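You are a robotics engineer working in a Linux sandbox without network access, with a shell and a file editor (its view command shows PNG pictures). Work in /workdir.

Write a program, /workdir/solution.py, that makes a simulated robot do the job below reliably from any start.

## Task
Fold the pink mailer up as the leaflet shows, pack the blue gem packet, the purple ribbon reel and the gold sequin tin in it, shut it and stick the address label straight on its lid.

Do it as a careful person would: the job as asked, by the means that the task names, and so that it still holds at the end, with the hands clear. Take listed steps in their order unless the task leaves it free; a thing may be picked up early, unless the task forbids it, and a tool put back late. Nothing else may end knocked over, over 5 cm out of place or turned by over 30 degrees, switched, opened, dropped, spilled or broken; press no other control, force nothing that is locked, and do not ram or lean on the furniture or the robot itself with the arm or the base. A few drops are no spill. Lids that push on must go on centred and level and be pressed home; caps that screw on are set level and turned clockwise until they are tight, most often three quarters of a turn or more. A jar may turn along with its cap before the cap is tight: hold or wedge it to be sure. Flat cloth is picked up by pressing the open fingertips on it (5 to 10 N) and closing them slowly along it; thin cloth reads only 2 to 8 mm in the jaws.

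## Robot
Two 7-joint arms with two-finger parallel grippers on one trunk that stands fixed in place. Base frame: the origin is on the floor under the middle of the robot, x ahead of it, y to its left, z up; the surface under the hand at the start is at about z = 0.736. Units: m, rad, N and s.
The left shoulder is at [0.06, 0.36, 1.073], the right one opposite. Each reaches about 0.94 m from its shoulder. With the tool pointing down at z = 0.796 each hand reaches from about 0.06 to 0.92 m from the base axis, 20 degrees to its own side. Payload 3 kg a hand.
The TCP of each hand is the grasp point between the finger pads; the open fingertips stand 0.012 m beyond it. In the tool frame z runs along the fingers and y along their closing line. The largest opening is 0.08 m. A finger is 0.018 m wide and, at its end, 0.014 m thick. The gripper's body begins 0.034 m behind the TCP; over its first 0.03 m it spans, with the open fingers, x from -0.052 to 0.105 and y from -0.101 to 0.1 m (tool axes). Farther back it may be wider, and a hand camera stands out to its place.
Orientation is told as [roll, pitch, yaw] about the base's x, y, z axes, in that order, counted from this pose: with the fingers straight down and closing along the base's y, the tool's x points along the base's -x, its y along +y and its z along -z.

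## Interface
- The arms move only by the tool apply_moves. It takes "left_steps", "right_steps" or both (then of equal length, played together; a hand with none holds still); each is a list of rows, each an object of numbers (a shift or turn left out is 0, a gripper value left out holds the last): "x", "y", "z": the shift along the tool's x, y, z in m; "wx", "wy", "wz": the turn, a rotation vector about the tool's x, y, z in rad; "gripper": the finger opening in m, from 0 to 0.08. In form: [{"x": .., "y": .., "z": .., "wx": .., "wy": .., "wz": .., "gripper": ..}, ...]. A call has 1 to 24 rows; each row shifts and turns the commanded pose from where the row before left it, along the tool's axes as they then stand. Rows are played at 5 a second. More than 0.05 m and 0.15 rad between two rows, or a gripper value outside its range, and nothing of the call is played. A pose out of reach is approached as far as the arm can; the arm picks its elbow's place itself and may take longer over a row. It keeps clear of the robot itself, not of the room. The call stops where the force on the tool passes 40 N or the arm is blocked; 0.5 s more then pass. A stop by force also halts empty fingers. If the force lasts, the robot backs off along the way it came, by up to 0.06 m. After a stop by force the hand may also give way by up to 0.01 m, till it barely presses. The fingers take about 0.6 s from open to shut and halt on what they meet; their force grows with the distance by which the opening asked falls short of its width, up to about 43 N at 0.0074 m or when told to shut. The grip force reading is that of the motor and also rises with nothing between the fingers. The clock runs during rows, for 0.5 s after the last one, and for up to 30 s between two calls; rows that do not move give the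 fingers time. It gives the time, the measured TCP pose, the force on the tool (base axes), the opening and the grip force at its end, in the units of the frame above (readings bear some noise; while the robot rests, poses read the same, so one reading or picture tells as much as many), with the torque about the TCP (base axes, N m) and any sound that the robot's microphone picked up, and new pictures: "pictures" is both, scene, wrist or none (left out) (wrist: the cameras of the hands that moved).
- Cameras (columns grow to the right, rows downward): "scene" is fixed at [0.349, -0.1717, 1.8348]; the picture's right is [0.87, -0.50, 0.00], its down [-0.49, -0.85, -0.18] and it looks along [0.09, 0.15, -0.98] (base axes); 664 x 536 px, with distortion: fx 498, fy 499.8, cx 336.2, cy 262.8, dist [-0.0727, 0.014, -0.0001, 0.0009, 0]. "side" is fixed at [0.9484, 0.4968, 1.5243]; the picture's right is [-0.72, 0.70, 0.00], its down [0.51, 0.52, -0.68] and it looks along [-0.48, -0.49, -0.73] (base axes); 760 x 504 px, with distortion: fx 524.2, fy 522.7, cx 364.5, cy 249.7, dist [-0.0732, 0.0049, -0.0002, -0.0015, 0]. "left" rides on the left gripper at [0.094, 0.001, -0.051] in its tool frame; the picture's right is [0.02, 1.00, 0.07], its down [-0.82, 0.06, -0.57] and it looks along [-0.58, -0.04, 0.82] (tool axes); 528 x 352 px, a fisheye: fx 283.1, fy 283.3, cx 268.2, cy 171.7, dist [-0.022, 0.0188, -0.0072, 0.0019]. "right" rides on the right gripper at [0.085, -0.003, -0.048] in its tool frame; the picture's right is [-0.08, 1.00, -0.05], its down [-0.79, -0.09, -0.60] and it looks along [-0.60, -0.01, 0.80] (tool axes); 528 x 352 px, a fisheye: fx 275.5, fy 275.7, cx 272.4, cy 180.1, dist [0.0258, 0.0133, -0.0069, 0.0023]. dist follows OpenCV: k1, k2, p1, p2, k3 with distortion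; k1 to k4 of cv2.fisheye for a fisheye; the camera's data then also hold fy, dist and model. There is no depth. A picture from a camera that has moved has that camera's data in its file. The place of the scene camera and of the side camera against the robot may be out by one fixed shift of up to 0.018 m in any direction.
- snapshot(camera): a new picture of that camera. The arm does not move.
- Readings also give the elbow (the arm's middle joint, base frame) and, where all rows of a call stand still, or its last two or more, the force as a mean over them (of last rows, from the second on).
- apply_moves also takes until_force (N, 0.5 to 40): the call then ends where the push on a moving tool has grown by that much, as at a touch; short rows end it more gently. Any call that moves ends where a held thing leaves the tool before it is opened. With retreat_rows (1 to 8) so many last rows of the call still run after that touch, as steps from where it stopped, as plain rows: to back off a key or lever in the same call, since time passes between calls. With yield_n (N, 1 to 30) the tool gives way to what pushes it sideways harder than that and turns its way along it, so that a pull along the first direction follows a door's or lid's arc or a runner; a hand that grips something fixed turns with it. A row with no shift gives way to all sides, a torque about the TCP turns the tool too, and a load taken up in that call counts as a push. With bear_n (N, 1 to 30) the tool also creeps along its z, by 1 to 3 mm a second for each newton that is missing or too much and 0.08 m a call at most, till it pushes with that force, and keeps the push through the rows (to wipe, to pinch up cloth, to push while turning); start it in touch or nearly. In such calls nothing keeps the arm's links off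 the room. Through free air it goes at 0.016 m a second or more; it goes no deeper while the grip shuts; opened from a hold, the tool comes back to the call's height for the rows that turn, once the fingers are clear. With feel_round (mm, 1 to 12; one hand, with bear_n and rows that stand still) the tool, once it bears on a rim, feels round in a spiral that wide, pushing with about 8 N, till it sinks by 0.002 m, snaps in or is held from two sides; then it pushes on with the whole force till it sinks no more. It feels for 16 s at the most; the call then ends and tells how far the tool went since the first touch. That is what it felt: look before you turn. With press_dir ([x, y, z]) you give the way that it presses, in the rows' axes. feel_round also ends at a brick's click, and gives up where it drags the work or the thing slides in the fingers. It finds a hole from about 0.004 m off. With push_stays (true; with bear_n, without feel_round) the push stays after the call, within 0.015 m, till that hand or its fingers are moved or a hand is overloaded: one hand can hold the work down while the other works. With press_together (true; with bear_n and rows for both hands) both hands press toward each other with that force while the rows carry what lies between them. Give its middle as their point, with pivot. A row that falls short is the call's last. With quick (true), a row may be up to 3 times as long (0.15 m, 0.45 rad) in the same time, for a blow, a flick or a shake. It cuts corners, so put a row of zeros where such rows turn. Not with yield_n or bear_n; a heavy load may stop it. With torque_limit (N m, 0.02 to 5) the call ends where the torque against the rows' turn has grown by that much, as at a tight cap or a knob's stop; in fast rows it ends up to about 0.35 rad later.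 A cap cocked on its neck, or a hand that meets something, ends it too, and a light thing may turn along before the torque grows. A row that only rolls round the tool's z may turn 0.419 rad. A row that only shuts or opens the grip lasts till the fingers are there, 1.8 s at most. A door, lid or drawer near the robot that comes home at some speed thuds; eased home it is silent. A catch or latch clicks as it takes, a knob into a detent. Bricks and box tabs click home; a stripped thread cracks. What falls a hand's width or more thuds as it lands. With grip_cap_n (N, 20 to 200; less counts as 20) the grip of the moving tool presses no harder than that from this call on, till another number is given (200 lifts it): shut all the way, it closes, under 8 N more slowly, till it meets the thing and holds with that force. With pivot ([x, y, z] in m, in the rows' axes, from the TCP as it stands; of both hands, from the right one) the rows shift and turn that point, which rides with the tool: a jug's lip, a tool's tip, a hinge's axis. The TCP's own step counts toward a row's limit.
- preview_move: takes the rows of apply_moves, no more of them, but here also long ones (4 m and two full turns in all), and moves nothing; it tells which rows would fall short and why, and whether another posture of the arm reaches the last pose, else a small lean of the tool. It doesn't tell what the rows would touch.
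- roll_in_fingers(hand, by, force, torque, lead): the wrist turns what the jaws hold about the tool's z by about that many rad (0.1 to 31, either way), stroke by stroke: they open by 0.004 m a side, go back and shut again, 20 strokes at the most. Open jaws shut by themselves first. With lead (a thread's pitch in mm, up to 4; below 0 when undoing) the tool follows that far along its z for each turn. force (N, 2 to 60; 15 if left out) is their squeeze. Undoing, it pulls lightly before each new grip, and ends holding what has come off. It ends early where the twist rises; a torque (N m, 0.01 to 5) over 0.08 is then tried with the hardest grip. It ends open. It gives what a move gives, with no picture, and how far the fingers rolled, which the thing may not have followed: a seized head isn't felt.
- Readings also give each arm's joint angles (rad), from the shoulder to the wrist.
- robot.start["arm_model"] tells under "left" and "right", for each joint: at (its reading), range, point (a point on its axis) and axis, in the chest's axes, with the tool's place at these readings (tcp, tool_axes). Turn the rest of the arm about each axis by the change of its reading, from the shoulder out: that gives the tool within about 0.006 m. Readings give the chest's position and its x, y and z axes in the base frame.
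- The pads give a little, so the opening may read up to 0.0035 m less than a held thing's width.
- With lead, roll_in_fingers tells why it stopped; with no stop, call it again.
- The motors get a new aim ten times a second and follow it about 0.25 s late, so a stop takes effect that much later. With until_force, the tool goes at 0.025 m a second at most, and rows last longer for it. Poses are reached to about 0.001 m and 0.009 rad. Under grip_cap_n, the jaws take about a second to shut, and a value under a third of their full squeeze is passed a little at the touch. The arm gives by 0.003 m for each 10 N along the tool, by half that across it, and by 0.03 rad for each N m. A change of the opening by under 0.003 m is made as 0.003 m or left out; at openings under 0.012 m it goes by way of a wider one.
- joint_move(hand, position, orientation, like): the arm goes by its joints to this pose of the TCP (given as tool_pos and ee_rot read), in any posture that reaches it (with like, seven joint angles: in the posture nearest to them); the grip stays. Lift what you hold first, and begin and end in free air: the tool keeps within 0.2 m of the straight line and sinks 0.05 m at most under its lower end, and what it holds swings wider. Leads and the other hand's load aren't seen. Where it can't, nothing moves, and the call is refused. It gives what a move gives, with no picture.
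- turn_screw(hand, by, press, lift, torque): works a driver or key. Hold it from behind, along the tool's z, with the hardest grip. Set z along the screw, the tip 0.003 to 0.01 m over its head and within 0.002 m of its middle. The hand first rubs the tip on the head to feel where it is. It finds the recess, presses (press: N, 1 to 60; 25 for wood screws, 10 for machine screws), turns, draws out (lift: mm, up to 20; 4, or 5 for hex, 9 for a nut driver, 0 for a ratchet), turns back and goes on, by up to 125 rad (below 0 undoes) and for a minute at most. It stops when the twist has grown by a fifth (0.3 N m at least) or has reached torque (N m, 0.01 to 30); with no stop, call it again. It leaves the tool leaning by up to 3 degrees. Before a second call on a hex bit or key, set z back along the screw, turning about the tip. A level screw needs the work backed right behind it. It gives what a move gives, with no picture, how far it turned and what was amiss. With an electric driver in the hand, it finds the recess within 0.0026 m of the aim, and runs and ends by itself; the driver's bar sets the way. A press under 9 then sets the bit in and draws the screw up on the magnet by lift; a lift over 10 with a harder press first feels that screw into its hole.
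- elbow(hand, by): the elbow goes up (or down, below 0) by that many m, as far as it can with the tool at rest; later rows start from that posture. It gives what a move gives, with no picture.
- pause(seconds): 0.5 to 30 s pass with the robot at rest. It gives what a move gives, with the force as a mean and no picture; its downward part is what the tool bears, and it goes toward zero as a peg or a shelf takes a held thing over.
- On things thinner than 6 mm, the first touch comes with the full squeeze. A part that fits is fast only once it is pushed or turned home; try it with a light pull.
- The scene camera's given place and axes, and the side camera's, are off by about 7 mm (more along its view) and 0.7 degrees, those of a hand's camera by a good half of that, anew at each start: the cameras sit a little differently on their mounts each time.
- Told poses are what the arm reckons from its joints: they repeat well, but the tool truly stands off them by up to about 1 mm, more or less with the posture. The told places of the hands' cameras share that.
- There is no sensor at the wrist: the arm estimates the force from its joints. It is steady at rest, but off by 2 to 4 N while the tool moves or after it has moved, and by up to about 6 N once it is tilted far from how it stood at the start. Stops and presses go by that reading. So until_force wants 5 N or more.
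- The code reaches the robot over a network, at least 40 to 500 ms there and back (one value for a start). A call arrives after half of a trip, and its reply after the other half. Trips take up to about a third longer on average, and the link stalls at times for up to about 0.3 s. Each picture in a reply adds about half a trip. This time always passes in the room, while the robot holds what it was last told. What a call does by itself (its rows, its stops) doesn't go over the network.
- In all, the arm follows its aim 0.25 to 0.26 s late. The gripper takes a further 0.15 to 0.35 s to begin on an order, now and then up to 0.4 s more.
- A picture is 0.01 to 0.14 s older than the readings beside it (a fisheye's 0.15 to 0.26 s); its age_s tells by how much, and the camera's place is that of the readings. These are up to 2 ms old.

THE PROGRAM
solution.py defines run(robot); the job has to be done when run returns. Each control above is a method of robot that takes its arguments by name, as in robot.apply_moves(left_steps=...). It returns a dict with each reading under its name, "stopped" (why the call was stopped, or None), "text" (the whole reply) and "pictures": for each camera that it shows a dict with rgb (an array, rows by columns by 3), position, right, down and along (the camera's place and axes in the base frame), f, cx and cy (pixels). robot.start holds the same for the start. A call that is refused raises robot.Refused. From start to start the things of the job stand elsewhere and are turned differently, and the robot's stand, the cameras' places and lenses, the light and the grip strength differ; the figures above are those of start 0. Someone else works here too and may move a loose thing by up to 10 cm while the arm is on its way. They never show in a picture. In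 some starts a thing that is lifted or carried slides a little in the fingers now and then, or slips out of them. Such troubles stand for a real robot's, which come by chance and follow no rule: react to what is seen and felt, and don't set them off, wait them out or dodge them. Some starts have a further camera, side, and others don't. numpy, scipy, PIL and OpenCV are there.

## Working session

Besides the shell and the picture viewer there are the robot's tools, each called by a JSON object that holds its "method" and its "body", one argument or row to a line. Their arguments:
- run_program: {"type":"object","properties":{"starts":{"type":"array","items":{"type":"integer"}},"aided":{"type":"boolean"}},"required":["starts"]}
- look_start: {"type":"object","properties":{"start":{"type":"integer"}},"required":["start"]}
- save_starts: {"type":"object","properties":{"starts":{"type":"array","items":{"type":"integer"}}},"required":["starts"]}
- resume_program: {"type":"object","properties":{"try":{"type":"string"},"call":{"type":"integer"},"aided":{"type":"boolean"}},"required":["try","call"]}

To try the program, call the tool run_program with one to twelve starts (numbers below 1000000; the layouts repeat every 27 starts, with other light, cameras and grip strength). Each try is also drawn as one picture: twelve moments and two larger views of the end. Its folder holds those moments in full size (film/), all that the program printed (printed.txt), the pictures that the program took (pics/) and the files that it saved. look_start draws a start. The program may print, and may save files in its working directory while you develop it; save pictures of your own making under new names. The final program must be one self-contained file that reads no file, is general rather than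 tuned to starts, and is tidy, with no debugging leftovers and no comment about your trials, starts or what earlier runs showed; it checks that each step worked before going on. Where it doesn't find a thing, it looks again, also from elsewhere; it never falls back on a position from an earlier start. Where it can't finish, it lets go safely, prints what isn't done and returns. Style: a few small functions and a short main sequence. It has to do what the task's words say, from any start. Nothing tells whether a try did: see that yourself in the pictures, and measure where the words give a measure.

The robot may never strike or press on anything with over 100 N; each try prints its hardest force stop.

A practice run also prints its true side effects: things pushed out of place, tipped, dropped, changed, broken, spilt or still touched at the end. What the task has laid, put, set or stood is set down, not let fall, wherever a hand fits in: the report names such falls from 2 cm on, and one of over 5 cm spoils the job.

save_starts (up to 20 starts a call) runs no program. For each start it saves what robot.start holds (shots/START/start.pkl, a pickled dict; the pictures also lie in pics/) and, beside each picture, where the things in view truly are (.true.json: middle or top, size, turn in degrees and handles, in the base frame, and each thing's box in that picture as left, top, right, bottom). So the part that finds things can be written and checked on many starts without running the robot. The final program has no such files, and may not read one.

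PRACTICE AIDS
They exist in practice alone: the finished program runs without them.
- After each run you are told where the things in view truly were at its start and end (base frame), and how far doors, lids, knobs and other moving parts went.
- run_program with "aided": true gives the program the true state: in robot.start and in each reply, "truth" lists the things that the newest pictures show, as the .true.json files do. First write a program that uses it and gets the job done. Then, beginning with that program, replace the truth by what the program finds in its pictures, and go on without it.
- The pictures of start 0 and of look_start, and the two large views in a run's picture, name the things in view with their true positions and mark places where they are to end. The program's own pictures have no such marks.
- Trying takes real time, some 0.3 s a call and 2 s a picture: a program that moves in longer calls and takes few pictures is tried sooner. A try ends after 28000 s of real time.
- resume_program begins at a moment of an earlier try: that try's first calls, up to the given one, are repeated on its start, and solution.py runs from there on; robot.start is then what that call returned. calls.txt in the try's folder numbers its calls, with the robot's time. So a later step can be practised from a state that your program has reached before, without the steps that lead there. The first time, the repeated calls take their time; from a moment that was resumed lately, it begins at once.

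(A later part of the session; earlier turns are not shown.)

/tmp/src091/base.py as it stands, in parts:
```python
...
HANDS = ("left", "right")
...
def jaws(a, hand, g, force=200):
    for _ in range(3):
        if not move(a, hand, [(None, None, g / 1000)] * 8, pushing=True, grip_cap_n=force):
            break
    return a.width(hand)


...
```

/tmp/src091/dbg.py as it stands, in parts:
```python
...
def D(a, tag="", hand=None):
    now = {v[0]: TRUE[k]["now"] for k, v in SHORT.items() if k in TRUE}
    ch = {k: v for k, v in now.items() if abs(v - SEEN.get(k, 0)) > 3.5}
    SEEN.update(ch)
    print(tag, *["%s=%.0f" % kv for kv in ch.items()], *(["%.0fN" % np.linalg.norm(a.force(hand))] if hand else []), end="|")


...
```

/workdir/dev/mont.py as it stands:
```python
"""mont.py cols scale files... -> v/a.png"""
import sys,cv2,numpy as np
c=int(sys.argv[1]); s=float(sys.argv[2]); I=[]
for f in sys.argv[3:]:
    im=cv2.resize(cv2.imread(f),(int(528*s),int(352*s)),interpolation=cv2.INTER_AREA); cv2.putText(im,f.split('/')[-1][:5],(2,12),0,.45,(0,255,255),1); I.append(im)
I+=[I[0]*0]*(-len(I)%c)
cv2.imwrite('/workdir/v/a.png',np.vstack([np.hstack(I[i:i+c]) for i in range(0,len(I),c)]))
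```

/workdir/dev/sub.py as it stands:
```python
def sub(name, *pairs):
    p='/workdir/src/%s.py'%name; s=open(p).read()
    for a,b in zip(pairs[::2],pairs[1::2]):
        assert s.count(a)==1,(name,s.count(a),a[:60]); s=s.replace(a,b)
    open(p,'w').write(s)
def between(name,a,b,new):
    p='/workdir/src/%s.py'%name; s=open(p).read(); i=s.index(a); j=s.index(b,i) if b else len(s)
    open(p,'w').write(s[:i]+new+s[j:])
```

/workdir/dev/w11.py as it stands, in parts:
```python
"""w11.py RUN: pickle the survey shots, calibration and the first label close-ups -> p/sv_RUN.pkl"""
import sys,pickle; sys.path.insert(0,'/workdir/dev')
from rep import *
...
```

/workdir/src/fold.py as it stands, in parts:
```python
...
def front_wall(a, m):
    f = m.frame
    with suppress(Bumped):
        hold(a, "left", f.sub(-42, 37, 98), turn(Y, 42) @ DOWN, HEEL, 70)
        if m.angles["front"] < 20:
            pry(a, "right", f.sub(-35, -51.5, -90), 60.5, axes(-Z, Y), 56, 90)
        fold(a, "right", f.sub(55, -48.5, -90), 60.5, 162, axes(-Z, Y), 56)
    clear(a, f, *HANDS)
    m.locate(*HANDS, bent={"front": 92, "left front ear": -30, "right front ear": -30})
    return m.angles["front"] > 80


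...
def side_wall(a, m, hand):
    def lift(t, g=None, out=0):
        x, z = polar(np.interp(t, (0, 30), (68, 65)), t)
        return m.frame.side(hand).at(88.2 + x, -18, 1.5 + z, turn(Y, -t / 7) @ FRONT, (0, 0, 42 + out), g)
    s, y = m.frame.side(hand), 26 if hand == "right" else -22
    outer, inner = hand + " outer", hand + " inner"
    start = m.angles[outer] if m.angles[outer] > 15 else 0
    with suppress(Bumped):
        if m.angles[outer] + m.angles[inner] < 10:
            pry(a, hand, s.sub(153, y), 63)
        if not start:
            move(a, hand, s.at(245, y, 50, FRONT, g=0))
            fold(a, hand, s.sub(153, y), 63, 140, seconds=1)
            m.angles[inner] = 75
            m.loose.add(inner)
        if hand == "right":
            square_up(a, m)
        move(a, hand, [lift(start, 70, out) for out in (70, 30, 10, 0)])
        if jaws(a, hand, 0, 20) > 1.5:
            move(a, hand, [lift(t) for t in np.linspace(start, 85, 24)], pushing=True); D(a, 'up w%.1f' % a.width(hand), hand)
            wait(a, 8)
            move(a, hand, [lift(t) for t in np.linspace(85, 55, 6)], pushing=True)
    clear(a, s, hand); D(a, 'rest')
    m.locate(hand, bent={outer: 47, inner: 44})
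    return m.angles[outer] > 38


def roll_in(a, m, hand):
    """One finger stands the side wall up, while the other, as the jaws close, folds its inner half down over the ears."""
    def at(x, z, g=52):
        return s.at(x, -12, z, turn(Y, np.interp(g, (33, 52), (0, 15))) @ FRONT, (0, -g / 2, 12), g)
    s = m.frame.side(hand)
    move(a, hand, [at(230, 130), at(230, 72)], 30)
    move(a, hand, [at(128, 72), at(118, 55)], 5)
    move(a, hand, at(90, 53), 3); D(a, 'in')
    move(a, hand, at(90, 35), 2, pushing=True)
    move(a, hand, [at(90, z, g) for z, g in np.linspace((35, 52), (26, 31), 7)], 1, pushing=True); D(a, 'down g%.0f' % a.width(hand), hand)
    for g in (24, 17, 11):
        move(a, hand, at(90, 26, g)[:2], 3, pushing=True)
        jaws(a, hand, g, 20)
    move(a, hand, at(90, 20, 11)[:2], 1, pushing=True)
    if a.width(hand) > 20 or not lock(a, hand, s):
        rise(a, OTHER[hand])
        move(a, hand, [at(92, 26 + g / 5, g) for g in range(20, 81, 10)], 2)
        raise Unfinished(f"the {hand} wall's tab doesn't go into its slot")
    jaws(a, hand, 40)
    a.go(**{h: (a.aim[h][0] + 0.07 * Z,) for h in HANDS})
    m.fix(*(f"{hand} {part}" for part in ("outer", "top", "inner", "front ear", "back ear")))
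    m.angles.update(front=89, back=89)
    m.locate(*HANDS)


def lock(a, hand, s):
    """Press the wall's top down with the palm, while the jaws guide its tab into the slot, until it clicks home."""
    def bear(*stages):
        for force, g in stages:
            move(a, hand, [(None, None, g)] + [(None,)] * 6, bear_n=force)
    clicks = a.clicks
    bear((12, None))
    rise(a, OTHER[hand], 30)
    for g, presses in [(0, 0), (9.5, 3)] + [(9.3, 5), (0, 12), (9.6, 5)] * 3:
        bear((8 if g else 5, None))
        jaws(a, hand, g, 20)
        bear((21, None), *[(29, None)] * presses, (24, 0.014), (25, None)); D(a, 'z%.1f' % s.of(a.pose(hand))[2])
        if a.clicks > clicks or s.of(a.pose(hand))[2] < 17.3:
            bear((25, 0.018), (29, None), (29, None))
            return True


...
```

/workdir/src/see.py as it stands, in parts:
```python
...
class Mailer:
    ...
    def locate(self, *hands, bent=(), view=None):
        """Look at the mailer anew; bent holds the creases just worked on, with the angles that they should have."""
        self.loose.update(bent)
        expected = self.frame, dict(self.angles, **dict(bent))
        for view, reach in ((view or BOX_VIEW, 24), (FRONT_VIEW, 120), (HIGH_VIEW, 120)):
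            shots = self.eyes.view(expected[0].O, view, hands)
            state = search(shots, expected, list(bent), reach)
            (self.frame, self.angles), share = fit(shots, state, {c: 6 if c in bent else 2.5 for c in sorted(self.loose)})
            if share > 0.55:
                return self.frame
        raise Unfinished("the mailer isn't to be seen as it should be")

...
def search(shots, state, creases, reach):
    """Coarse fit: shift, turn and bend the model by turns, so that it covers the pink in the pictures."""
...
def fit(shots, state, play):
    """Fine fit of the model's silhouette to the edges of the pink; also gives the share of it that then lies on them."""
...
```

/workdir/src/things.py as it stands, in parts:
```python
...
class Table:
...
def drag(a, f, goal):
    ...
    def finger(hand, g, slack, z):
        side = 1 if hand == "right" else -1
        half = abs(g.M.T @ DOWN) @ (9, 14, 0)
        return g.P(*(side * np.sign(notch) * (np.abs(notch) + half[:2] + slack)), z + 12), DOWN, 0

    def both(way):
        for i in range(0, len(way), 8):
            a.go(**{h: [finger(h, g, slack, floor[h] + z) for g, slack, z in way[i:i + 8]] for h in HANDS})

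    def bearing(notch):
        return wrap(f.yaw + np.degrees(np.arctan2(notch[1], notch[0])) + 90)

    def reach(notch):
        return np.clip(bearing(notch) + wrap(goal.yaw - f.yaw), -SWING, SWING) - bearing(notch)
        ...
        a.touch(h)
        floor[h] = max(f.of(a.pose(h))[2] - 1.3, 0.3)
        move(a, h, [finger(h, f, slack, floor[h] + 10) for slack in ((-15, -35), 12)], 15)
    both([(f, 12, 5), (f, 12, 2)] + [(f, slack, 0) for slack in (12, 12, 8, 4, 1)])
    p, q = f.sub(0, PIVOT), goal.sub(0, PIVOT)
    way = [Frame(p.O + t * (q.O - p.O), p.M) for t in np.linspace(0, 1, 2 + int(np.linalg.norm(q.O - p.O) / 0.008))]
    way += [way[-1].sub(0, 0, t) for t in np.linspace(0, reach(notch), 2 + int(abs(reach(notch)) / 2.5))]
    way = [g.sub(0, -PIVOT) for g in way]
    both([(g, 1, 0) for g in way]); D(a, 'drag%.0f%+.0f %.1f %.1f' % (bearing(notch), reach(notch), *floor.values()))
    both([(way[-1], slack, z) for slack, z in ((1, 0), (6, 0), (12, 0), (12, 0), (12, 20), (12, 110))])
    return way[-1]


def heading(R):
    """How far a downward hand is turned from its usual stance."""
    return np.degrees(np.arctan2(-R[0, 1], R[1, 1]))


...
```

```bash
cd /workdir && ls runs/091_start63 runs/091_start63/film | head -40; cat > /tmp/q5.py <<'E'
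import json,numpy as np
L=[json.loads(l) for l in open('/workdir/runs/091_start63/log.txt')]
for i in range(108,115):
    r=L[i][2]; print(i,r['left_tool_pos'],r['left_ee_rot'],r['left_gripper_width'],r['left_gripper_force'],r['right_tool_pos'],r['right_gripper_width'],r['left_joint angles'],r['right_joint angles'])
print(L[113][1]); print(L[113][2]['text'][-400:])
E
python3 /tmp/q5.py | cut -c1-900
```

```text
runs/091_start63:
calls.txt
film
film.png
log.txt
pics
printed.txt
solution.py

runs/091_start63/film:
00_0s.png
01_13s.png
02_34s.png
03_49s.png
04_63s.png
05_80s.png
06_95s.png
07_115s.png
08_131s.png
09_146s.png
10_177s.png
11_195s.png
108 [0.5572, 0.115, 0.7478] [0.0, -0.004, 0.003] 0.0 24.5 [0.7359, -0.1589, 0.7466] 0.0 [0.532, 0.62, -0.065, 2.154, 0.098, 0.37, 0.393] [0.344, 0.946, -0.065, 1.487, 0.082, 0.709, 0.244]
109 [0.5114, 0.1481, 0.747] [0.0, -0.002, 0.003] 0.0 24.7 [0.6909, -0.1269, 0.747] 0.0 [0.513, 0.532, -0.056, 2.347, 0.105, 0.262, 0.367] [0.414, 0.862, -0.065, 1.653, 0.075, 0.634, 0.307]
110 [0.4671, 0.18, 0.7477] [0.0, 0.002, -0.004] 0.0 24.5 [0.6469, -0.0941, 0.7473] 0.0 [0.48, 0.459, -0.04, 2.519, 0.112, 0.168, 0.33] [0.485, 0.794, -0.059, 1.787, 0.073, 0.567, 0.377]
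111 [0.5027, 0.2159, 0.7475] [0.001, 0.003, -0.004] 0.0 25.0 [0.5833, -0.1051, 0.7472] 0.0 [0.377, 0.485, -0.044, 2.454, 0.098, 0.208, 0.237] [0.513, 0.668, -0.054, 2.047, 0.08, 0.426, 0.398]
112 [0.5468, 0.2366, 0.7472] [0.001, 0.002, -0.002] 0.0 24.6 [0.5201, -0.0932, 0.7465] 0.0 [0.314, 0.538, -0.051, 2.334, 0.089, 0.276, 0.183] [0.586, 0.585, -0.051, 2.231, 0.082, 0.33, 0.466]
113 [0.5564, 0.2391, 0.7485] [0.001, 0.002, -0.004] 0.01 0.5 [0.5074, -0.0861, 0.7468] 0.0 [0.304, 0.548, -0.051, 2.304, 0.086, 0.295, 0.175] [0.611, 0.572, -0.051, 2.255, 0.082, 0.321, 0.49]
114 [0.5557, 0.2393, 0.7484] [0.001, 0.002, -0.002] 0.0348 0.1 [0.5081, -0.0877, 0.7465] 0.0 [0.302, 0.546, -0.049, 2.307, 0.087, 0.291, 0.173] [0.609, 0.574, -0.051, 2.255, 0.08, 0.321, 0.49]
{'left_steps': [{'x': -0.004775110530018386, 'y': -0.0009707348072817485, 'z': -0.00021054547375265543, 'wx': 0.0010019993333336664, 'wy': -0.001998999167333042, 'wz': -0.0020009991666667085, 'gripper': 0.0}, {'x': -0.0058133115457320575, 'y': 0.0009711464366040089, 'z': 5.670350680084552e-22, 'wx': 0.0, 'wy': 0.0, 'wz': 0.0, 'gripper': 0.0}, {'x': -0.005820637196001011, 'y': 0.0007081540029902356, 'z': 0.0, 'wx': 0.0, 'wy': 0.0, 'wz': 0.0, 'gripper': 0.0}, {'x': -0.005815597842870002, 'y': 0.00044757576461634807, 'z': 0.0, 'wx': 0.0, 'wy': 0.0, 'wz': 0.0, 'gripper': 0.0}, {'x': -0.005798522589168242, 'y': 0.00019002664073491937, 'z': 0.0, 'wx': 0.0, 'wy': 0.0, 'wz': 0.0, 'gripper': 0.0}, {'x': -0.005769773383679566, 'y': -6.391159259641621e-05, 'z': 0.0, 'wx': 0.0, 'wy': 0.0, 'wz': 0.0, 'gripper': 0.0}, {'x': -0.005729741979238923, 'y': -0.0003136921968156514, 'z': 0.0, 'wx': 0.0, 'wy':
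z of: [4.712, -2.618]
right joints allow a turn about the tool's z of: [2.269, -4.887]
chest position: [-0.0001, -0.0, 1.073]
chest axes: [[1.0, 0.0, 0.0001], [0.0, 1.0, -0.0002], [-0.0001, 0.0002, 1.0]]
stops so far: 1, the hardest at 47 N
stopped in row 3 (left hand): the force on the tool passed its limit at 47 N (the readings are from after the stop); the commanded pose is now the measured one
```

```bash
cd /workdir && python3 dev/mont.py 2 1.0 runs/091_start63/film/10_177s.png runs/091_start63/film/11_195s.png
```

```text
(no output)
```

View /workdir/v/a.png

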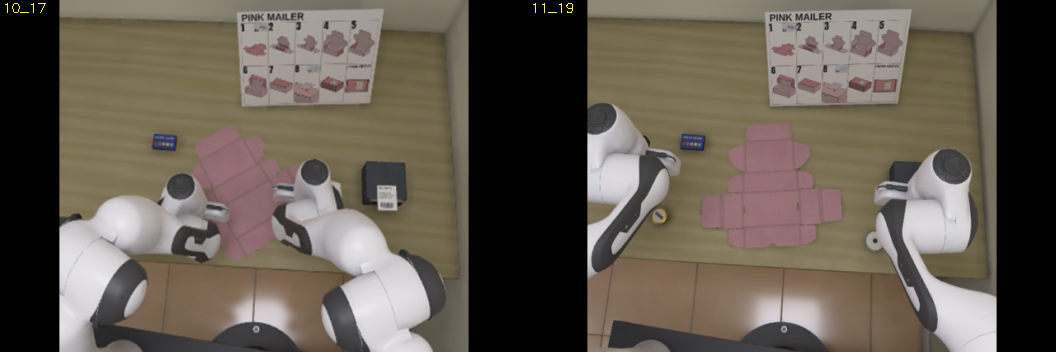

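```bash
cd /workdir && cat > /tmp/ed.py <<'E'
import sys; sys.path.insert(0,'/workdir/dev')
from sub import *
between('things',"    both([(g, 1, 0) for g in way]); D(a","def heading",'''    with suppress(Bumped):
        both([(g, 1, 0) for g in way]); D(a, 'drag%.0f%+.0f %.1f %.1f' % (bearing(notch), reach(notch), *floor.values()))
    reached = min(way, key=lambda g: sum(np.linalg.norm(finger(h, g, 1, 0)[0] - a.aim[h][0]) for h in HANDS))
    both([(reached, slack, z) for slack, z in ((1, 0), (6, 0.5), (12, 1), (12, 2), (12, 20), (12, 110))])
    return reached


''')
sub('see','''            state = search(shots, expected, list(bent), reach)
            (self.frame, self.angles), share = fit(shots, state, {c: 6 if c in bent else 2.5 for c in sorted(self.loose)})
''','''            frame, angles = search(shots, expected, list(bent), reach)
            play = {c: 6 if c in bent else 2.5 for c in sorted(self.loose)}
            (self.frame, self.angles), share = max((fit(shots, (f, angles), play) for f in (frame, expected[0])), key=lambda fitted: fitted[1])
''')
sub('fold','''            m.angles[inner] = 75
            m.loose.add(inner)
''','''            m.angles.update({outer: 6, hand + " top": 11, inner: 73})
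            m.loose.update((outer, inner))
''','''    m.locate(hand, bent={outer: 47, inner: 44})''','''    m.angles[hand + " top"] = 0
    m.locate(hand, bent={outer: 47, inner: 44})''')
E
python3 /tmp/ed.py; for f in runs/091_*/printed.txt runs/088_*/printed.txt; do echo -n "${f:5:11} "; grep -o "# roll.*" $f | grep -oE "roll .|z[0-9.]+|F 4[0-9] N" | tr '\n' ' '; echo; done; cat dev/lk.py | head -20; grep -o "# roll l @[0-9]*" runs/091_start61/printed.txt
```

```text
091_start28 
091_start33 roll r F 43 N F 45 N 
091_start39 roll r z19.7 z17.5 roll l F 40 N z19.9 z19.5 z17.3 
091_start42 roll r z19.2 z17.5 roll l z19.2 z17.4 
091_start45 roll r z19.3 z17.1 roll l z19.5 F 40 N z19.7 z20.0 z17.6 
091_start46 roll r F 40 N z20.4 z19.3 F 40 N z17.4 roll l z19.4 F 41 N z17.4 
091_start47 roll r z19.3 z17.5 roll l z19.4 z17.2 
091_start51 roll r F 43 N F 44 N 
091_start61 roll r z19.5 z17.6 roll l F 40 N z18.5 z18.6 z18.7 z19.1 z19.2 z19.3 z19.2 z19.2 z19.5 z19.5 z17.4 
091_start63 
088_start31 roll r z19.3 z17.0 roll l z19.5 z17.2 
088_start32 roll r z19.3 z17.3 roll l z19.6 F 40 N z17.5 
088_start44 roll r z19.8 z19.7 F 40 N z19.7 z18.3 roll l z20.0 F 40 N z17.9 
088_start49 roll r z19.2 z17.3 roll l z19.9 z17.5 
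088_start53 roll r F 40 N z20.2 z19.3 z19.5 z17.7 roll l z19.8 F 40 N z20.5 z17.8 
088_start62 roll r z19.3 z17.1 roll l F 40 N z19.6 z19.8 z19.9 z17.9 
088_start70 roll r z19.7 z17.5 roll l z19.3 z17.3 
088_start79 roll r z19.4 z17.6 roll l z19.5 z19.8 z17.5 
"""lk.py run hand a b : lock details"""
import sys,glob,json,numpy as np
from scipy.spatial.transform import Rotation as Rot
h=sys.argv[2]; s=1 if h=='right' else -1
for i,l in enumerate(open(glob.glob('/workdir/runs/%s*/log.txt'%sys.argv[1])[0])):
    n,kw,r=json.loads(l); T={t['name']:t for t in r.get('truth') or []}
    if 'pink mailer' in T: m=T['pink mailer']
    if i==0: z=m['foot_top_z'][0]
    if not int(sys.argv[3])<=i<=int(sys.argv[4]) or h+'_steps' not in kw: continue
    M=Rot.from_euler('z',m['yaw'],degrees=True).as_matrix()*(s,1,1); R=Rot.from_euler('xyz',r[h+'_ee_rot']).as_matrix()@np.diag([-1,1,-1])
    print(i,'b%-2s'%kw.get('bear_n',''),'x%.1f z%.1f'%tuple((M.T@(r[h+'_tool_pos']+R[:,2]*.012-(m['centre'][:2]+[z]))*1000)[::2]),'F%.0f,%.0f,%.0f'%tuple(M.T@r[h+'_ft_force']),'g%.1f'%(r[h+'_gripper_width']*1000),'tilt%.1f,%.1f'%tuple(np.degrees(M.T@R[:,2])[:2]),
      *['%s%.1f'%(k[0],T[q]['now']) for k in('outer wall','wall top','inner wall') for q in['pink mailer %s %s'%(h,k)] if q in T],*['%s%.1f'%(k[0].upper(),T[q]['now']) for k in('front wall','back wall') for q in['pink mailer '+k] if q in T],r.get('heard') or '')
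# roll l @304
```

```bash
cd /workdir && diff -r /tmp/src091 src | grep -c '^>' ; grep -n "reached" src/things.py; grep -n 'top"\]' src/fold.py; python3 dev/lk.py 091_start61 left 306 352; echo ...; python3 dev/lk.py 091_start61 left 353 440 | tail -22
```

```text
45
142:    reached = min(way, key=lambda g: sum(np.linalg.norm(finger(h, g, 1, 0)[0] - a.aim[h][0]) for h in HANDS))
143:    both([(reached, slack, z) for slack, z in ((1, 0), (6, 0.5), (12, 1), (12, 2), (12, 20), (12, 110))])
144:    return reached
171:    m.angles[hand + " top"] = 0
306 b   x94.7 z67.2 F-1,-0,1 g51.7 tilt-14.6,-0.2 o79.1 w4.9 i89.2 
307 b   x92.9 z62.5 F-1,2,2 g51.9 tilt-14.6,-0.0 o79.7 w5.8 i96.3 
308 b   x64.6 z60.8 F1,-0,-1 g52.1 tilt-14.8,0.1 o90.4 w4.9 i89.1 
309 b   x64.8 z42.5 F-1,-2,2 g52.1 tilt-14.8,0.1 o90.4 w7.1 i107.4 
310 b   x74.2 z26.5 F-1,1,1 g31.0 tilt-0.3,0.0 o90.2 w7.9 i140.4 
311 b   x76.6 z25.8 F-6,1,0 g31.2 tilt-0.4,0.1 o90.4 w9.8 i140.9 
312 b   x77.1 z26.1 F-2,-2,3 g25.1 tilt-0.1,-0.2 o90.4 w17.2 i137.7 
313 b   x77.6 z26.1 F-8,1,1 g24.3 tilt-0.3,-0.1 o90.4 w18.4 i137.2 
314 b   x80.8 z26.0 F-2,1,1 g18.2 tilt-0.4,0.0 o90.4 w34.4 i130.2 
315 b   x80.2 z26.0 F-7,0,0 g17.9 tilt-0.5,0.1 o90.4 w34.9 i130.2 
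316 b   x82.6 z25.7 F-2,-3,-1 g12.7 tilt0.0,0.0 o90.5 w47.4 i125.6 
317 b   x83.0 z23.4 F1,-1,6 g12.0 tilt0.0,0.1 o90.4 w51.8 i123.3 
318 b12 x83.2 z21.7 F2,-3,12 g11.8 tilt0.1,0.3 o90.4 w53.7 i121.9 
320 b5  x83.4 z21.7 F-2,-0,-2 g11.0 tilt-0.4,0.5 o90.4 w56.0 i120.8 
321 b   x85.5 z21.6 F-2,-0,-2 g8.9 tilt-0.3,0.5 o90.4 w58.6 i120.9 
322 b21 x84.9 z21.3 F1,-8,21 g8.9 tilt-0.3,0.7 o90.4 w60.3 i119.3 
323 b24 x82.0 z21.2 F-2,-0,1 g19.2 tilt-0.4,0.6 o89.4 w60.0 i109.0 F89.0 
324 b25 x81.2 z19.2 F1,-8,25 g19.0 tilt-0.5,1.0 o89.0 w80.2 i88.5 F89.0 
325 b8  x81.3 z19.2 F-2,-2,8 g19.2 tilt-0.3,0.8 o89.0 w80.2 i88.5 F89.0 
326 b   x81.6 z19.3 F-1,0,8 g17.9 tilt-0.3,0.9 o89.0 w78.9 i90.4 F89.0 
327 b21 x81.6 z19.3 F-0,-4,20 g17.9 tilt-0.1,0.8 o89.0 w78.8 i90.6 F89.0 
328 b29 x81.5 z19.3 F2,-7,31 g17.9 tilt-0.1,0.8 o89.0 w78.8 i90.7 F89.0 
329 b29 x81.5 z19.3 F1,-7,30 g17.7 tilt-0.1,0.8 o89.0 w78.8 i90.7 F89.0 
330 b29 x81.5 z19.3 F1,-6,28 g17.7 tilt-0.1,0.8 o89.0 w78.7 i90.8 F89.0 
331 b24 x81.5 z19.3 F1,-5,26 g17.7 tilt-0.2,0.8 o89.0 w78.7 i90.8 F89.0 
332 b25 x81.5 z19.3 F1,-5,25 g17.7 tilt-0.2,0.8 o89.0 w78.7 i90.9 F89.0 
333 b8  x81.6 z19.3 F-2,1,7 g17.5 tilt-0.2,0.7 o89.1 w78.2 i91.6 F89.0 
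334 b   x81.8 z19.3 F-1,0,8 g17.1 tilt-0.1,0.7 o89.1 w77.5 i92.7 F89.0 
335 b21 x81.8 z19.4 F2,-6,21 g17.1 tilt-0.1,0.7 o89.1 w77.4 i92.8 F89.0 
336 b29 x81.8 z19.4 F4,-8,29 g16.9 tilt-0.1,0.7 o89.1 w77.4 i92.9 F89.0 
337 b29 x81.8 z19.3 F4,-8,29 g16.9 tilt-0.2,0.7 o89.1 w77.3 i93.0 F89.0 
338 b29 x81.8 z19.3 F4,-8,29 g16.9 tilt-0.2,0.7 o89.1 w77.3 i93.0 F89.0 
339 b29 x81.8 z19.4 F4,-8,29 g16.9 tilt-0.2,0.7 o89.1 w77.3 i93.1 F89.0 
340 b29 x81.8 z19.4 F4,-8,29 g16.9 tilt-0.2,0.7 o89.1 w77.3 i93.1 F89.0 
341 b24 x81.8 z19.4 F1,-5,25 g16.9 tilt-0.2,0.8 o89.1 w77.2 i93.1 F89.0 
342 b25 x81.8 z19.4 F1,-5,25 g16.9 tilt-0.3,0.8 o89.1 w77.2 i93.2 F89.0 
343 b5  x82.0 z19.5 F-2,1,5 g16.7 tilt-0.1,0.7 o89.1 w76.6 i94.2 F89.0 
344 b   x82.1 z19.7 F-0,-1,6 g16.1 tilt0.0,0.7 o89.2 w75.7 i95.6 F89.0 
345 b21 x82.1 z19.7 F3,-3,21 g16.1 tilt0.0,0.7 o89.2 w75.5 i95.9 F89.0 
346 b29 x82.1 z19.7 F5,-6,28 g16.0 tilt-0.1,0.7 o89.2 w75.5 i96.0 F89.0 
347 b29 x82.1 z19.7 F5,-6,28 g16.0 tilt-0.1,0.7 o89.2 w75.5 i96.0 F89.0 
348 b29 x82.1 z19.7 F5,-7,31 g16.0 tilt-0.1,0.7 o89.2 w75.4 i96.1 F89.0 
349 b29 x82.1 z19.7 F5,-6,28 g16.0 tilt-0.2,0.8 o89.2 w75.4 i96.1 F89.0 
350 b29 x82.1 z19.7 F5,-6,28 g16.0 tilt-0.2,0.8 o89.2 w75.4 i96.1 F89.0 
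351 b29 x82.1 z19.7 F5,-6,28 g16.0 tilt-0.2,0.8 o89.2 w75.4 i96.2 F89.0 
352 b29 x82.1 z19.7 F5,-7,31 g16.0 tilt-0.2,0.8 o89.2 w75.4 i96.2 F89.0 
...
419 b21 x83.7 z20.1 F2,-4,21 g11.6 tilt0.2,0.6 o89.7 w70.5 i106.5 
420 b29 x84.1 z20.1 F4,-6,29 g10.6 tilt0.1,0.7 o89.8 w70.4 i107.7 
421 b29 x84.0 z20.1 F4,-6,29 g10.6 tilt0.0,0.7 o89.8 w70.4 i107.7 
422 b29 x84.0 z20.1 F4,-6,29 g10.6 tilt0.0,0.7 o89.8 w70.4 i107.7 
423 b29 x84.0 z20.1 F4,-6,29 g10.4 tilt0.0,0.7 o89.8 w70.4 i107.7 
424 b29 x84.0 z20.1 F4,-6,29 g10.4 tilt0.0,0.7 o89.8 w70.4 i107.7 
425 b29 x84.0 z20.1 F4,-6,29 g10.4 tilt0.0,0.7 o89.8 w70.4 i107.8 
426 b29 x84.0 z20.1 F4,-6,29 g10.4 tilt-0.1,0.7 o89.8 w70.4 i107.8 
427 b29 x84.0 z20.1 F4,-7,28 g10.4 tilt-0.1,0.7 o89.8 w70.4 i107.8 
428 b29 x84.0 z20.1 F4,-6,29 g10.4 tilt-0.1,0.7 o89.8 w70.4 i107.8 
429 b29 x84.0 z20.1 F4,-7,28 g10.4 tilt-0.1,0.7 o89.8 w70.4 i107.9 
430 b29 x84.0 z20.1 F4,-6,28 g10.3 tilt-0.1,0.7 o89.8 w70.3 i107.9 
431 b29 x84.0 z20.1 F4,-6,29 g10.3 tilt-0.1,0.7 o89.8 w70.3 i108.0 
432 b24 x83.6 z20.2 F2,-5,23 g14.3 tilt-0.7,0.8 o90.4 w69.8 i108.5 
433 b25 x83.5 z20.2 F2,-6,26 g14.3 tilt-0.8,0.9 o90.4 w69.8 i108.3 
434 b8  x83.9 z20.3 F-0,2,6 g14.3 tilt-0.4,0.6 o90.4 w69.2 i108.9 
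435 b   x85.0 z20.2 F-0,1,7 g9.7 tilt-0.3,0.6 o89.9 w71.0 i108.7 
436 b21 x84.9 z18.0 F2,-3,21 g10.3 tilt-0.3,0.8 o89.6 w89.9 i90.5 click
437 b29 x84.2 z18.2 F3,-5,30 g10.6 tilt-0.2,0.9 o89.6 w90.6 i89.8 
438 b29 x85.6 z18.1 F2,-3,27 g10.1 tilt-0.3,0.8 o89.6 w91.6 i88.8 
439 b29 x86.0 z18.0 F1,-4,30 g9.9 tilt-0.4,0.8 o89.6 w91.8 i88.6 
440 b29 x85.5 z18.0 F2,-2,29 g10.1 tilt-0.3,0.8 o89.6 w91.9 i88.6 
```

```bash
cd /workdir && cat > /tmp/ed.py <<'E'
import sys; sys.path.insert(0,'/workdir/dev')
from sub import *
sub('fold','''        jaws(a, hand, g, 20)
        bear((21, None), *[(29, None)] * presses, (24, 0.014), (25, None));''','''        if jaws(a, hand, g, 20) > 12:
            jaws(a, hand, 9.6, 40)
        bear((21, None), *[(29, None)] * presses, (24, 0.014), (25, 0.014));''','(9.6, 5)] * 3:','(9.6, 5)] * 4:')
E
python3 /tmp/ed.py; ./mk stub && time (seq 0 26 | OMP_NUM_THREADS=1 BRIEF=1 xargs -P2 -n1 python3 dev/mock.py 2>&1 | cut -c1-150 | tail -30); ./mk; rm -rf /tmp/src092; cp -r src /tmp/src092
```

```text
goal[0.49  0.045] >[0.43 0.38] drag13-35 Not done: labelling it; the step 'take_label' has failed 3 times. ['0'] []
goal[0.45 0.03] >[0.56 0.36] >[0.43 0.36] drag-13+35 Not done: labelling it; the step 'take_label' has failed 3 times. ['1'] []
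goal[0.47  0.105] >[0.55 0.44] >[0.43 0.44] drag-11+33 Not done: labelling it; the step 'take_label' has failed 3 times. ['3'] [] room: 0.08l4;
goal[0.5   0.045] >[0.56 0.38] >[0.68 0.33] drag49+21 drag-67+88 Not done: labelling it; the step 'take_label' has failed 3 times. ['2'] [('survey', -
goal[0.48 0.06] >[0.57 0.39] drag-22+0 Not done: labelling it; the step 'take_label' has failed 3 times. ['4'] [] seq: 0.04r4;
goal[0.51  0.045] >[0.49 0.38] >[0.72 0.26] drag-4-18 Not done: labelling it; the step 'take_label' has failed 3 times. ['5'] []
goal[0.56  0.045] >[0.65 0.38] drag-47+69 Not done: labelling it; the step 'take_label' has failed 3 times. ['6'] []
goal[0.51  0.045] >[0.48 0.38] >[0.7  0.29] drag9+13 Not done: labelling it; the step 'take_label' has failed 3 times. ['7'] []
goal[0.54 0.12] >[0.51 0.45] >[0.61 0.45] drag1+21 Not done: labelling it; the step 'take_label' has failed 3 times. ['8'] [('survey', -0.57), ('room'
goal[0.53 0.09] >[ 0.49 -0.24] >[0.48 0.42] >[0.71 0.36] drag36-58 Not done: labelling it; the step 'take_label' has failed 3 times. ['9'] []
goal[0.56 0.12] >[0.46 0.45] >[0.74 0.38] drag-5-65 drag67-88 Not done: labelling it; the step 'take_label' has failed 3 times. ['10'] []
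goal[0.42 0.06] >[0.63 0.31] >[0.43 0.39] drag-21+43 Not done: labelling it; the step 'take_label' has failed 3 times. ['11'] [('room', -0.51)] room: 
goal[0.51  0.105] >[0.44 0.44] >[0.69 0.37] drag20-42 Not done: labelling it; the step 'take_label' has failed 3 times. ['12'] []
goal[0.53  0.045] >[0.71 0.3 ] >[0.51 0.38] drag-19-3 Not done: labelling it; the step 'take_label' has failed 3 times. ['13'] [('survey', -0.52), ('r
goal[0.52  0.045] >[0.52 0.38] >[0.73 0.26] drag-2-20 Not done: labelling it; the step 'take_label' has failed 3 times. ['14'] [('survey', -0.57), ('r
goal[0.5   0.045] >[0.67 0.34] drag20+2 Not done: labelling it; the step 'take_label' has failed 3 times. ['15'] []
goal[0.46  0.045] >[0.43 0.38] >[0.67 0.26] drag14+8 Not done: labelling it; the step 'take_label' has failed 3 times. ['16'] [('survey', -0.55), ('ro
goal[0.5   0.045] >[0.43 0.38] >[ 0.47 -0.29] >[0.69 0.29] drag-20-2 Not done: labelling it; the step 'take_label' has failed 3 times. ['17'] [] room:
goal[0.47  0.075] >[0.44 0.41] >[0.68 0.29] drag18+4 Not done: labelling it; the step 'take_label' has failed 3 times. ['18'] []
goal[0.49  0.045] >[0.54 0.38] >[0.43 0.38] drag11-33 Not done: labelling it; the step 'take_label' has failed 3 times. ['19'] [] room: 0.07l4; gem: 0
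goal[0.46 0.06] >[0.43 0.39] >[0.66 0.3 ] drag-16-6 Not done: labelling it; the step 'take_label' has failed 3 times. ['20'] []
goal[0.5  0.09] >[0.5  0.42] >[0.41 0.48] drag-6+76 drag-67+88 Not done: labelling it; the step 'take_label' has failed 3 times. ['21'] []
goal[0.46  0.045] >[0.51 0.38] >[0.64 0.33] drag-19+89 drag-67+88 Not done: labelling it; the step 'take_label' has failed 3 times. ['22'] [('room', -
goal[0.54 0.09] >[0.54 0.43] >[0.72 0.37] drag31-53 Not done: labelling it; the step 'take_label' has failed 3 times. ['23'] []
goal[0.47  0.045] >[0.46 0.38] >[0.56 0.38] drag-19+41 Not done: labelling it; the step 'take_label' has failed 3 times. ['24'] [('survey', -0.52), ('
goal[0.56 0.03] >[0.77 0.28] >[0.69 0.36] drag43-65 Not done: labelling it; the step 'take_label' has failed 3 times. ['25'] [('survey', -0.56), ('roo
goal[0.5   0.045] >[0.68 0.3 ] >[ 0.34 -0.26] drag-2-20 Not done: labelling it; the step 'take_label' has failed 3 times. ['26'] [('survey', -0.54), (
real	1m33.694s
user	2m27.372s
sys	0m27.097s
```

```bash
cd /workdir && grep -n "label" src/stub.py
```

```text
26:find_label = lambda *x: Frame(TRUE["address label"]["centre"], turn(Z, TRUE["address label"]["yaw"]))
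27:fit_label = lambda shots, l: (l, 1 if len(shots) == 2 or DONE else DONE.append(1) or 0)
```

{"method": "run_program", "body": {
  "starts": [55,60,90,78,59,80,54,64,65,67,56,104],
  "aided": true
}}

```text
start 55: the program ran to its end; ended at 1228 s after 574 calls; force stops 1, the hardest at 40 N; side effects: none; picture: runs/092_start55/film.png
truly, at the start (base frame, m): pink mailer middle [0.533, 0.042, 0.745], turned -125.0 degrees; blue gem packet middle [0.558, 0.312, 0.751], turned -156.0 degrees; pink mailer inside top [0.536, 0.04, 0.747], turned -125.0 degrees; purple ribbon reel middle [0.384, 0.16, 0.751], turned 108.0 degrees; gold sequin tin middle [0.429, -0.326, 0.751], turned -64.0 degrees; address label middle [0.573, -0.403, 0.819], turned -93.0 degrees; pink mailer left inner wall middle [0.638, 0.195, 0.745], turned to -0.0 degrees (shut 90.0, open 0.0); pink mailer left wall top middle [0.619, 0.168, 0.745], turned to -0.0 degrees (shut 90.0, open 0.0); pink mailer left outer wall middle [0.6, 0.14, 0.745], turned to -0.0 degrees (shut 90.0, open 0.0); pink mailer left front ear middle [0.527, 0.177, 0.745], turned to -0.0 degrees (shut 90.0, open 0.0); pink mailer left back ear middle [0.66, 0.085, 0.745], turned to 0.0 degrees (shut 90.0, open 0.0); pink mailer front wall middle [0.465, 0.089, 0.745], turned to 0.0 degrees (shut 90.0, open 0.0); pink mailer right inner wall middle [0.427, -0.111, 0.745], turned to -0.0 degrees (shut 90.0, open 0.0); pink mailer right back ear middle [0.538, -0.092, 0.745], turned to 0.0 degrees (shut 90.0, open 0.0); pink mailer right wall top middle [0.446, -0.083, 0.745], turned to -0.0 degrees (shut 90.0, open 0.0); pink mailer right lid wing middle [0.61, -0.132, 0.745], turned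 to 0.0 degrees (shut 90.0, open 0.0)
truly, at the end (base frame, m): pink mailer middle [0.475, 0.032, 0.745], turned -93.0 degrees; blue gem packet middle [0.476, -0.003, 0.754], turned 176.0 degrees; pink mailer inside top [0.479, 0.032, 0.747], turned -93.0 degrees; purple ribbon reel middle [0.474, 0.059, 0.754], turned 136.0 degrees; gold sequin tin middle [0.469, 0.005, 0.77], turned -67.0 degrees; address label middle [0.473, 0.013, 0.805], turned -92.0 degrees; label feeder middle [0.621, -0.405, 0.781], turned -92.0 degrees; pink mailer right wall top middle [0.47, -0.053, 0.806], turned to 88.4 degrees (shut 90.0, open 0.0); pink mailer right back ear middle [0.499, -0.055, 0.774], turned to 89.5 degrees (shut 90.0, open 0.0); pink mailer right outer wall middle [0.47, -0.056, 0.776], turned to 89.5 degrees (shut 90.0, open 0.0); pink mailer right lid wing middle [0.472, -0.044, 0.782], turned to 93.0 degrees (shut 90.0, open 0.0); pink mailer right inner wall middle [0.471, -0.049, 0.777], turned to 90.9 degrees (shut 90.0, open 0.0); pink mailer left wall top middle [0.48, 0.117, 0.806], turned to 89.8 degrees (shut 90.0, open 0.0); pink mailer right front ear middle [0.441, -0.051, 0.774], turned to 89.4 degrees (shut 90.0, open 0.0); pink mailer left outer wall middle [0.48, 0.12, 0.776], turned to 89.5 degrees (shut 90.0, open 0.0); pink mailer left back ear middle [0.508, 0.115, 0.774], turned to 89.5 degrees (shut 90.0, open 0.0)
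truly, parts that move: pink mailer left inner wall turns from 90 (shut) to 0 (open) degrees: -0 at the start, -0 to 141.1 on the way, 89.5 at the end; pink mailer left wall top turns from 90 (shut) to 0 (open) degrees: -0 at the start, -2.3 to 91.4 on the way, 89.8 at the end; pink mailer left outer wall turns from 90 (shut) to 0 (open) degrees: -0 at the start, -0 to 90.5 on the way, 89.5 at the end; pink mailer left front ear turns from 90 (shut) to 0 (open) degrees: -0 at the start, -60.8 to 151.9 on the way, 89.4 at the end; pink mailer left back ear turns from 90 (shut) to 0 (open) degrees: 0 at the start, 0 to 148.8 on the way, 89.5 at the end; pink mailer front wall turns from 90 (shut) to 0 (open) degrees: 0 at the start, 0 to 155.6 on the way, 89.3 at the end; pink mailer right inner wall turns from 90 (shut) to 0 (open) degrees: -0 at the start, -0 to 138.2 on the way, 90.9 at the end; pink mailer right back ear turns from 90 (shut) to 0 (open) degrees: 0 at the start, -0.1 to 149.9 on the way, 89.5 at the end

# survey @0: 
# room @29: goal[0.47 0.03]|gem packet w39.9|>[0.56 0.36]|down3.2|ribbon reel w50.3|>[0.43 0.36]|down2.8|drag-13+34 1.6 1.8|
# F @93: pry-0.0 e0 F=16|pry-0.0 e2 F=41| F=16|fold F=149 lfe=-31 rfe=-31 20N|> F=93|
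# ears r @119: pry0.0 e0 rbe=26|pry0.0 e0 rbe=48| rbe=21|fold rbe=150 1N|> rbe=90|sweep F=87 rfe=151|> rfe=90|
# ears l @148: pry-0.2 e0 lbe=25|pry-0.2 e2 lbe=50| lbe=22|fold lbe=149 5N|> lbe=89|sweep lfe=152|> lfe=91|
# B @179: pry-0.1 e0 rt=14 ri=14|pry-0.1 e0 ri=30| rt=3 ri=11|up B=56 9N|hold B=83|trim-3|
# side r @217: fold B=87 ro=6 rt=16 ri=128 1N|> lbe=93 ri=70|trim2|up w2.9 ro=1 rt=2 ri=16 4N|rest ro=47 ri=39|
# roll r @241: in ro=90 rt=10 ri=86|down g31 lbe=101 ri=138 4N|z19.9 lbe=89 rt=69 ri=106|[!267 heard: click] z17.7 rt=90 ri=90|anchor|
# side l @285: pry-0.1 e0 lt=14 li=15|pry-0.1 e0 li=32| lt=1 li=12|fold lo=6 lt=11 li=134 4N|> li=73|up w2.9 lo=86 lt=-2 li=19 6N|rest lo=48 li=44|<314 2,1,0.4>
# roll l @314: in lo=90 lt=5 li=90|down g32 li=138 8N|[!321 left tool] z19.5 lt=70 li=106|z19.6|[!345 stopped in row 3 (left hand): F 40 N] [!347 heard: click] z17.4 lt=91 li=89|anchor|
# gem @375: gem packet w40.0|down1.3|
# rib @404: ribbon reel w50.1|down2.5|
# seq @433: sequin tin w45.4|down6.0|
# wing l @462: wing lid=-6 lw=158|> lw=94|
# wing r @483: wing rw=156|> rw=93|<499 1,2,0.1>
# tuck @499: bent lid=-17 tuck=82|> lid=-4 tuck=48|
# shut @510: over tuck=88| lid=13 tuck=113| lid=29 5N| lid=60 6N| lid=84 tuck=95 8N|[!518 left tool] press lid=91 tuck=89|press|
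# label @528: w0.30|pin0.5|label 0.99 1.5 B=91|
END [0.475, 0.032, 0.745] -93.0 ('cket', [35, 3, 9], 0) ('reel', [-27, -2, 9], 0) (' tin', [27, -5, 25], 0) ('abel', [19, -1, 60], 3) 1.0 lw=94

start 60: the program ran to its end; ended at 1360 s after 573 calls; force stops 0; side effects: none; picture: runs/092_start60/film.png
truly, at the start (base frame, m): pink mailer middle [0.555, 0.057, 0.744], turned -159.0 degrees; blue gem packet middle [0.532, 0.376, 0.751], turned 179.0 degrees; pink mailer inside top [0.556, 0.053, 0.746], turned -159.0 degrees; purple ribbon reel middle [0.636, 0.303, 0.751], turned -22.0 degrees; gold sequin tin middle [0.451, -0.402, 0.751], turned 130.0 degrees; address label middle [0.543, -0.385, 0.818], turned -99.0 degrees; pink mailer left front ear middle [0.626, 0.171, 0.744], turned to -0.0 degrees (shut 90.0, open 0.0); label feeder middle [0.591, -0.392, 0.78], turned -99.0 degrees; pink mailer front wall middle [0.526, 0.134, 0.744], turned to 0.0 degrees (shut 90.0, open 0.0); pink mailer tuck flap middle [0.64, -0.166, 0.744], turned to -0.0 degrees (shut 90.0, open 0.0); pink mailer left wall top middle [0.698, 0.112, 0.744], turned to -0.0 degrees (shut 90.0, open 0.0); pink mailer left outer wall middle [0.666, 0.1, 0.744], turned to -0.0 degrees (shut 90.0, open 0.0); pink mailer right lid wing middle [0.52, -0.13, 0.744], turned to 0.0 degrees (shut 90.0, open 0.0); pink mailer left inner wall middle [0.728, 0.123, 0.744], turned to -0.0 degrees (shut 90.0, open 0.0); pink mailer lid middle [0.612, -0.095, 0.744], turned to -0.0 degrees (shut 90.0, open 0.0); pink mailer right back ear middle [0.483, -0.056, 0.744], turned to 0.0 degrees (shut 90.0, open 0.0)
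truly, at the end (base frame, m): pink mailer middle [0.571, 0.046, 0.744], turned -94.0 degrees; blue gem packet middle [0.574, 0.016, 0.754], turned 175.0 degrees; pink mailer inside top [0.575, 0.046, 0.746], turned -94.0 degrees; purple ribbon reel middle [0.571, 0.075, 0.754], turned -18.0 degrees; gold sequin tin middle [0.566, 0.023, 0.769], turned 126.0 degrees; address label middle [0.57, 0.026, 0.805], turned -97.0 degrees; label feeder middle [0.591, -0.392, 0.78], turned -99.0 degrees; pink mailer right wall top middle [0.565, -0.039, 0.806], turned to 88.4 degrees (shut 90.0, open 0.0); pink mailer left wall top middle [0.577, 0.131, 0.806], turned to 89.0 degrees (shut 90.0, open 0.0); pink mailer right outer wall middle [0.564, -0.042, 0.775], turned to 89.5 degrees (shut 90.0, open 0.0); pink mailer right front ear middle [0.535, -0.037, 0.774], turned to 89.4 degrees (shut 90.0, open 0.0); pink mailer right lid wing middle [0.567, -0.03, 0.781], turned to 91.6 degrees (shut 90.0, open 0.0); pink mailer right inner wall middle [0.565, -0.035, 0.776], turned to 90.9 degrees (shut 90.0, open 0.0); pink mailer left front ear middle [0.548, 0.133, 0.774], turned to 89.4 degrees (shut 90.0, open 0.0); pink mailer right back ear middle [0.593, -0.041, 0.773], turned to 89.5 degrees (shut 90.0, open 0.0); pink mailer left outer wall middle [0.578, 0.134, 0.775], turned to 89.5 degrees (shut 90.0, open 0.0)
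truly, parts that move: pink mailer left front ear turns from 90 (shut) to 0 (open) degrees: -0 at the start, -53.1 to 153.7 on the way, 89.4 at the end; pink mailer front wall turns from 90 (shut) to 0 (open) degrees: 0 at the start, 0 to 153.3 on the way, 89.3 at the end; pink mailer tuck flap turns from 90 (shut) to 0 (open) degrees: -0 at the start, -0.1 to 116.2 on the way, 88.1 at the end; pink mailer left wall top turns from 90 (shut) to 0 (open) degrees: -0 at the start, -0 to 90.8 on the way, 89 at the end; pink mailer left outer wall turns from 90 (shut) to 0 (open) degrees: -0 at the start, -0 to 90.5 on the way, 89.5 at the end; pink mailer right lid wing turns from 90 (shut) to 0 (open) degrees: 0 at the start, 0 to 154.2 on the way, 91.6 at the end; pink mailer left inner wall turns from 90 (shut) to 0 (open) degrees: -0 at the start, -0 to 137.7 on the way, 90.3 at the end; pink mailer lid turns from 90 (shut) to 0 (open) degrees: -0 at the start, -18.2 to 91.5 on the way, 91.5 at the end

# survey @0: 
# room @29: goal[0.56  0.045]|ribbon reel w50.7|>[0.65 0.38]|down2.7|drag-48+69 1.6 1.6|
# F @74: pry-0.1 e0 F=25|pry-0.1 e2 F=48| F=21|fold F=148 lfe=-31 rfe=-31 19N|> F=92|
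# ears r @100: pry-0.3 e0 rbe=25|pry-0.3 e1 rbe=50| rbe=22|fold rbe=150 1N|> rbe=89|sweep F=86 rfe=153|> rfe=90|
# ears l @130: pry-0.1 e0 lbe=25|pry-0.1 e1 lbe=50| lbe=22|fold lbe=151 3N|> lbe=90|sweep lfe=154|> lfe=91|
# B @160: pry-0.3 e1 rt=14 ri=14|pry-0.3 e1 ri=31| rt=1 ri=12|up B=51 6N|hold B=84|trim-2|
# side r @198: fold ro=5 rt=11 ri=133 2N|> B=88 ri=73|trim2|up w2.9 lbe=94 ro=1 rt=-2 ri=22 6N|rest ro=47 ri=44|
# roll r @222: in ro=89 rt=5 ri=91|down g31 rt=10 ri=139 3N|[!231 left tool] z19.6 lbe=90 rt=69 ri=106|[!248 heard: click] z17.3 rt=90 ri=91|anchor|
# side l @267: pry-0.2 e0 lt=14 li=15|pry-0.2 e0 li=30| lt=4 li=12|fold lo=7 lt=16 li=128 3N|> li=71|up w2.9 lo=85 lt=2 li=16 4N|rest lo=47 li=39|
# roll l @296: in lo=90 lt=10 li=85|[!302 left tool] down g31 li=135 2N|z19.3 lt=71 li=102|z19.8 li=108|z19.7|[!341 heard: click] z17.5 lt=91 li=90|anchor F=89|
# gem @373: gem packet w44.5|down1.5|
# rib @402: ribbon reel w50.7|down1.9|
# seq @431: sequin tin w49.6|down6.4|
# wing l @460: wing lid=-6 lw=159|> lw=95|
# wing r @481: <487 -1,2,-1.2>wing rw=154|> rw=92|
# tuck @497: bent lid=-17 tuck=82|> lid=-5 tuck=48|
# shut @508: over tuck=88| lid=14 tuck=112| lid=29 tuck=116 6N|[!514 left tool]  lid=60 tuck=112 8N| lid=84 tuck=94 8N|press lid=92 tuck=88|press|
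# label @527: w0.30|pin0.5|label 1.00 -2.4|
END [0.571, 0.046, 0.744] -94.0 ('cket', [30, 5, 10], 0) ('reel', [-29, -2, 10], 0) (' tin', [23, -3, 25], 0) ('abel', [20, 0, 61], 3) -3.0 lw=95

start 90: the program ran to its end; ended at 1237 s after 592 calls; force stops 0; side effects: none; picture: runs/092_start90/film.png
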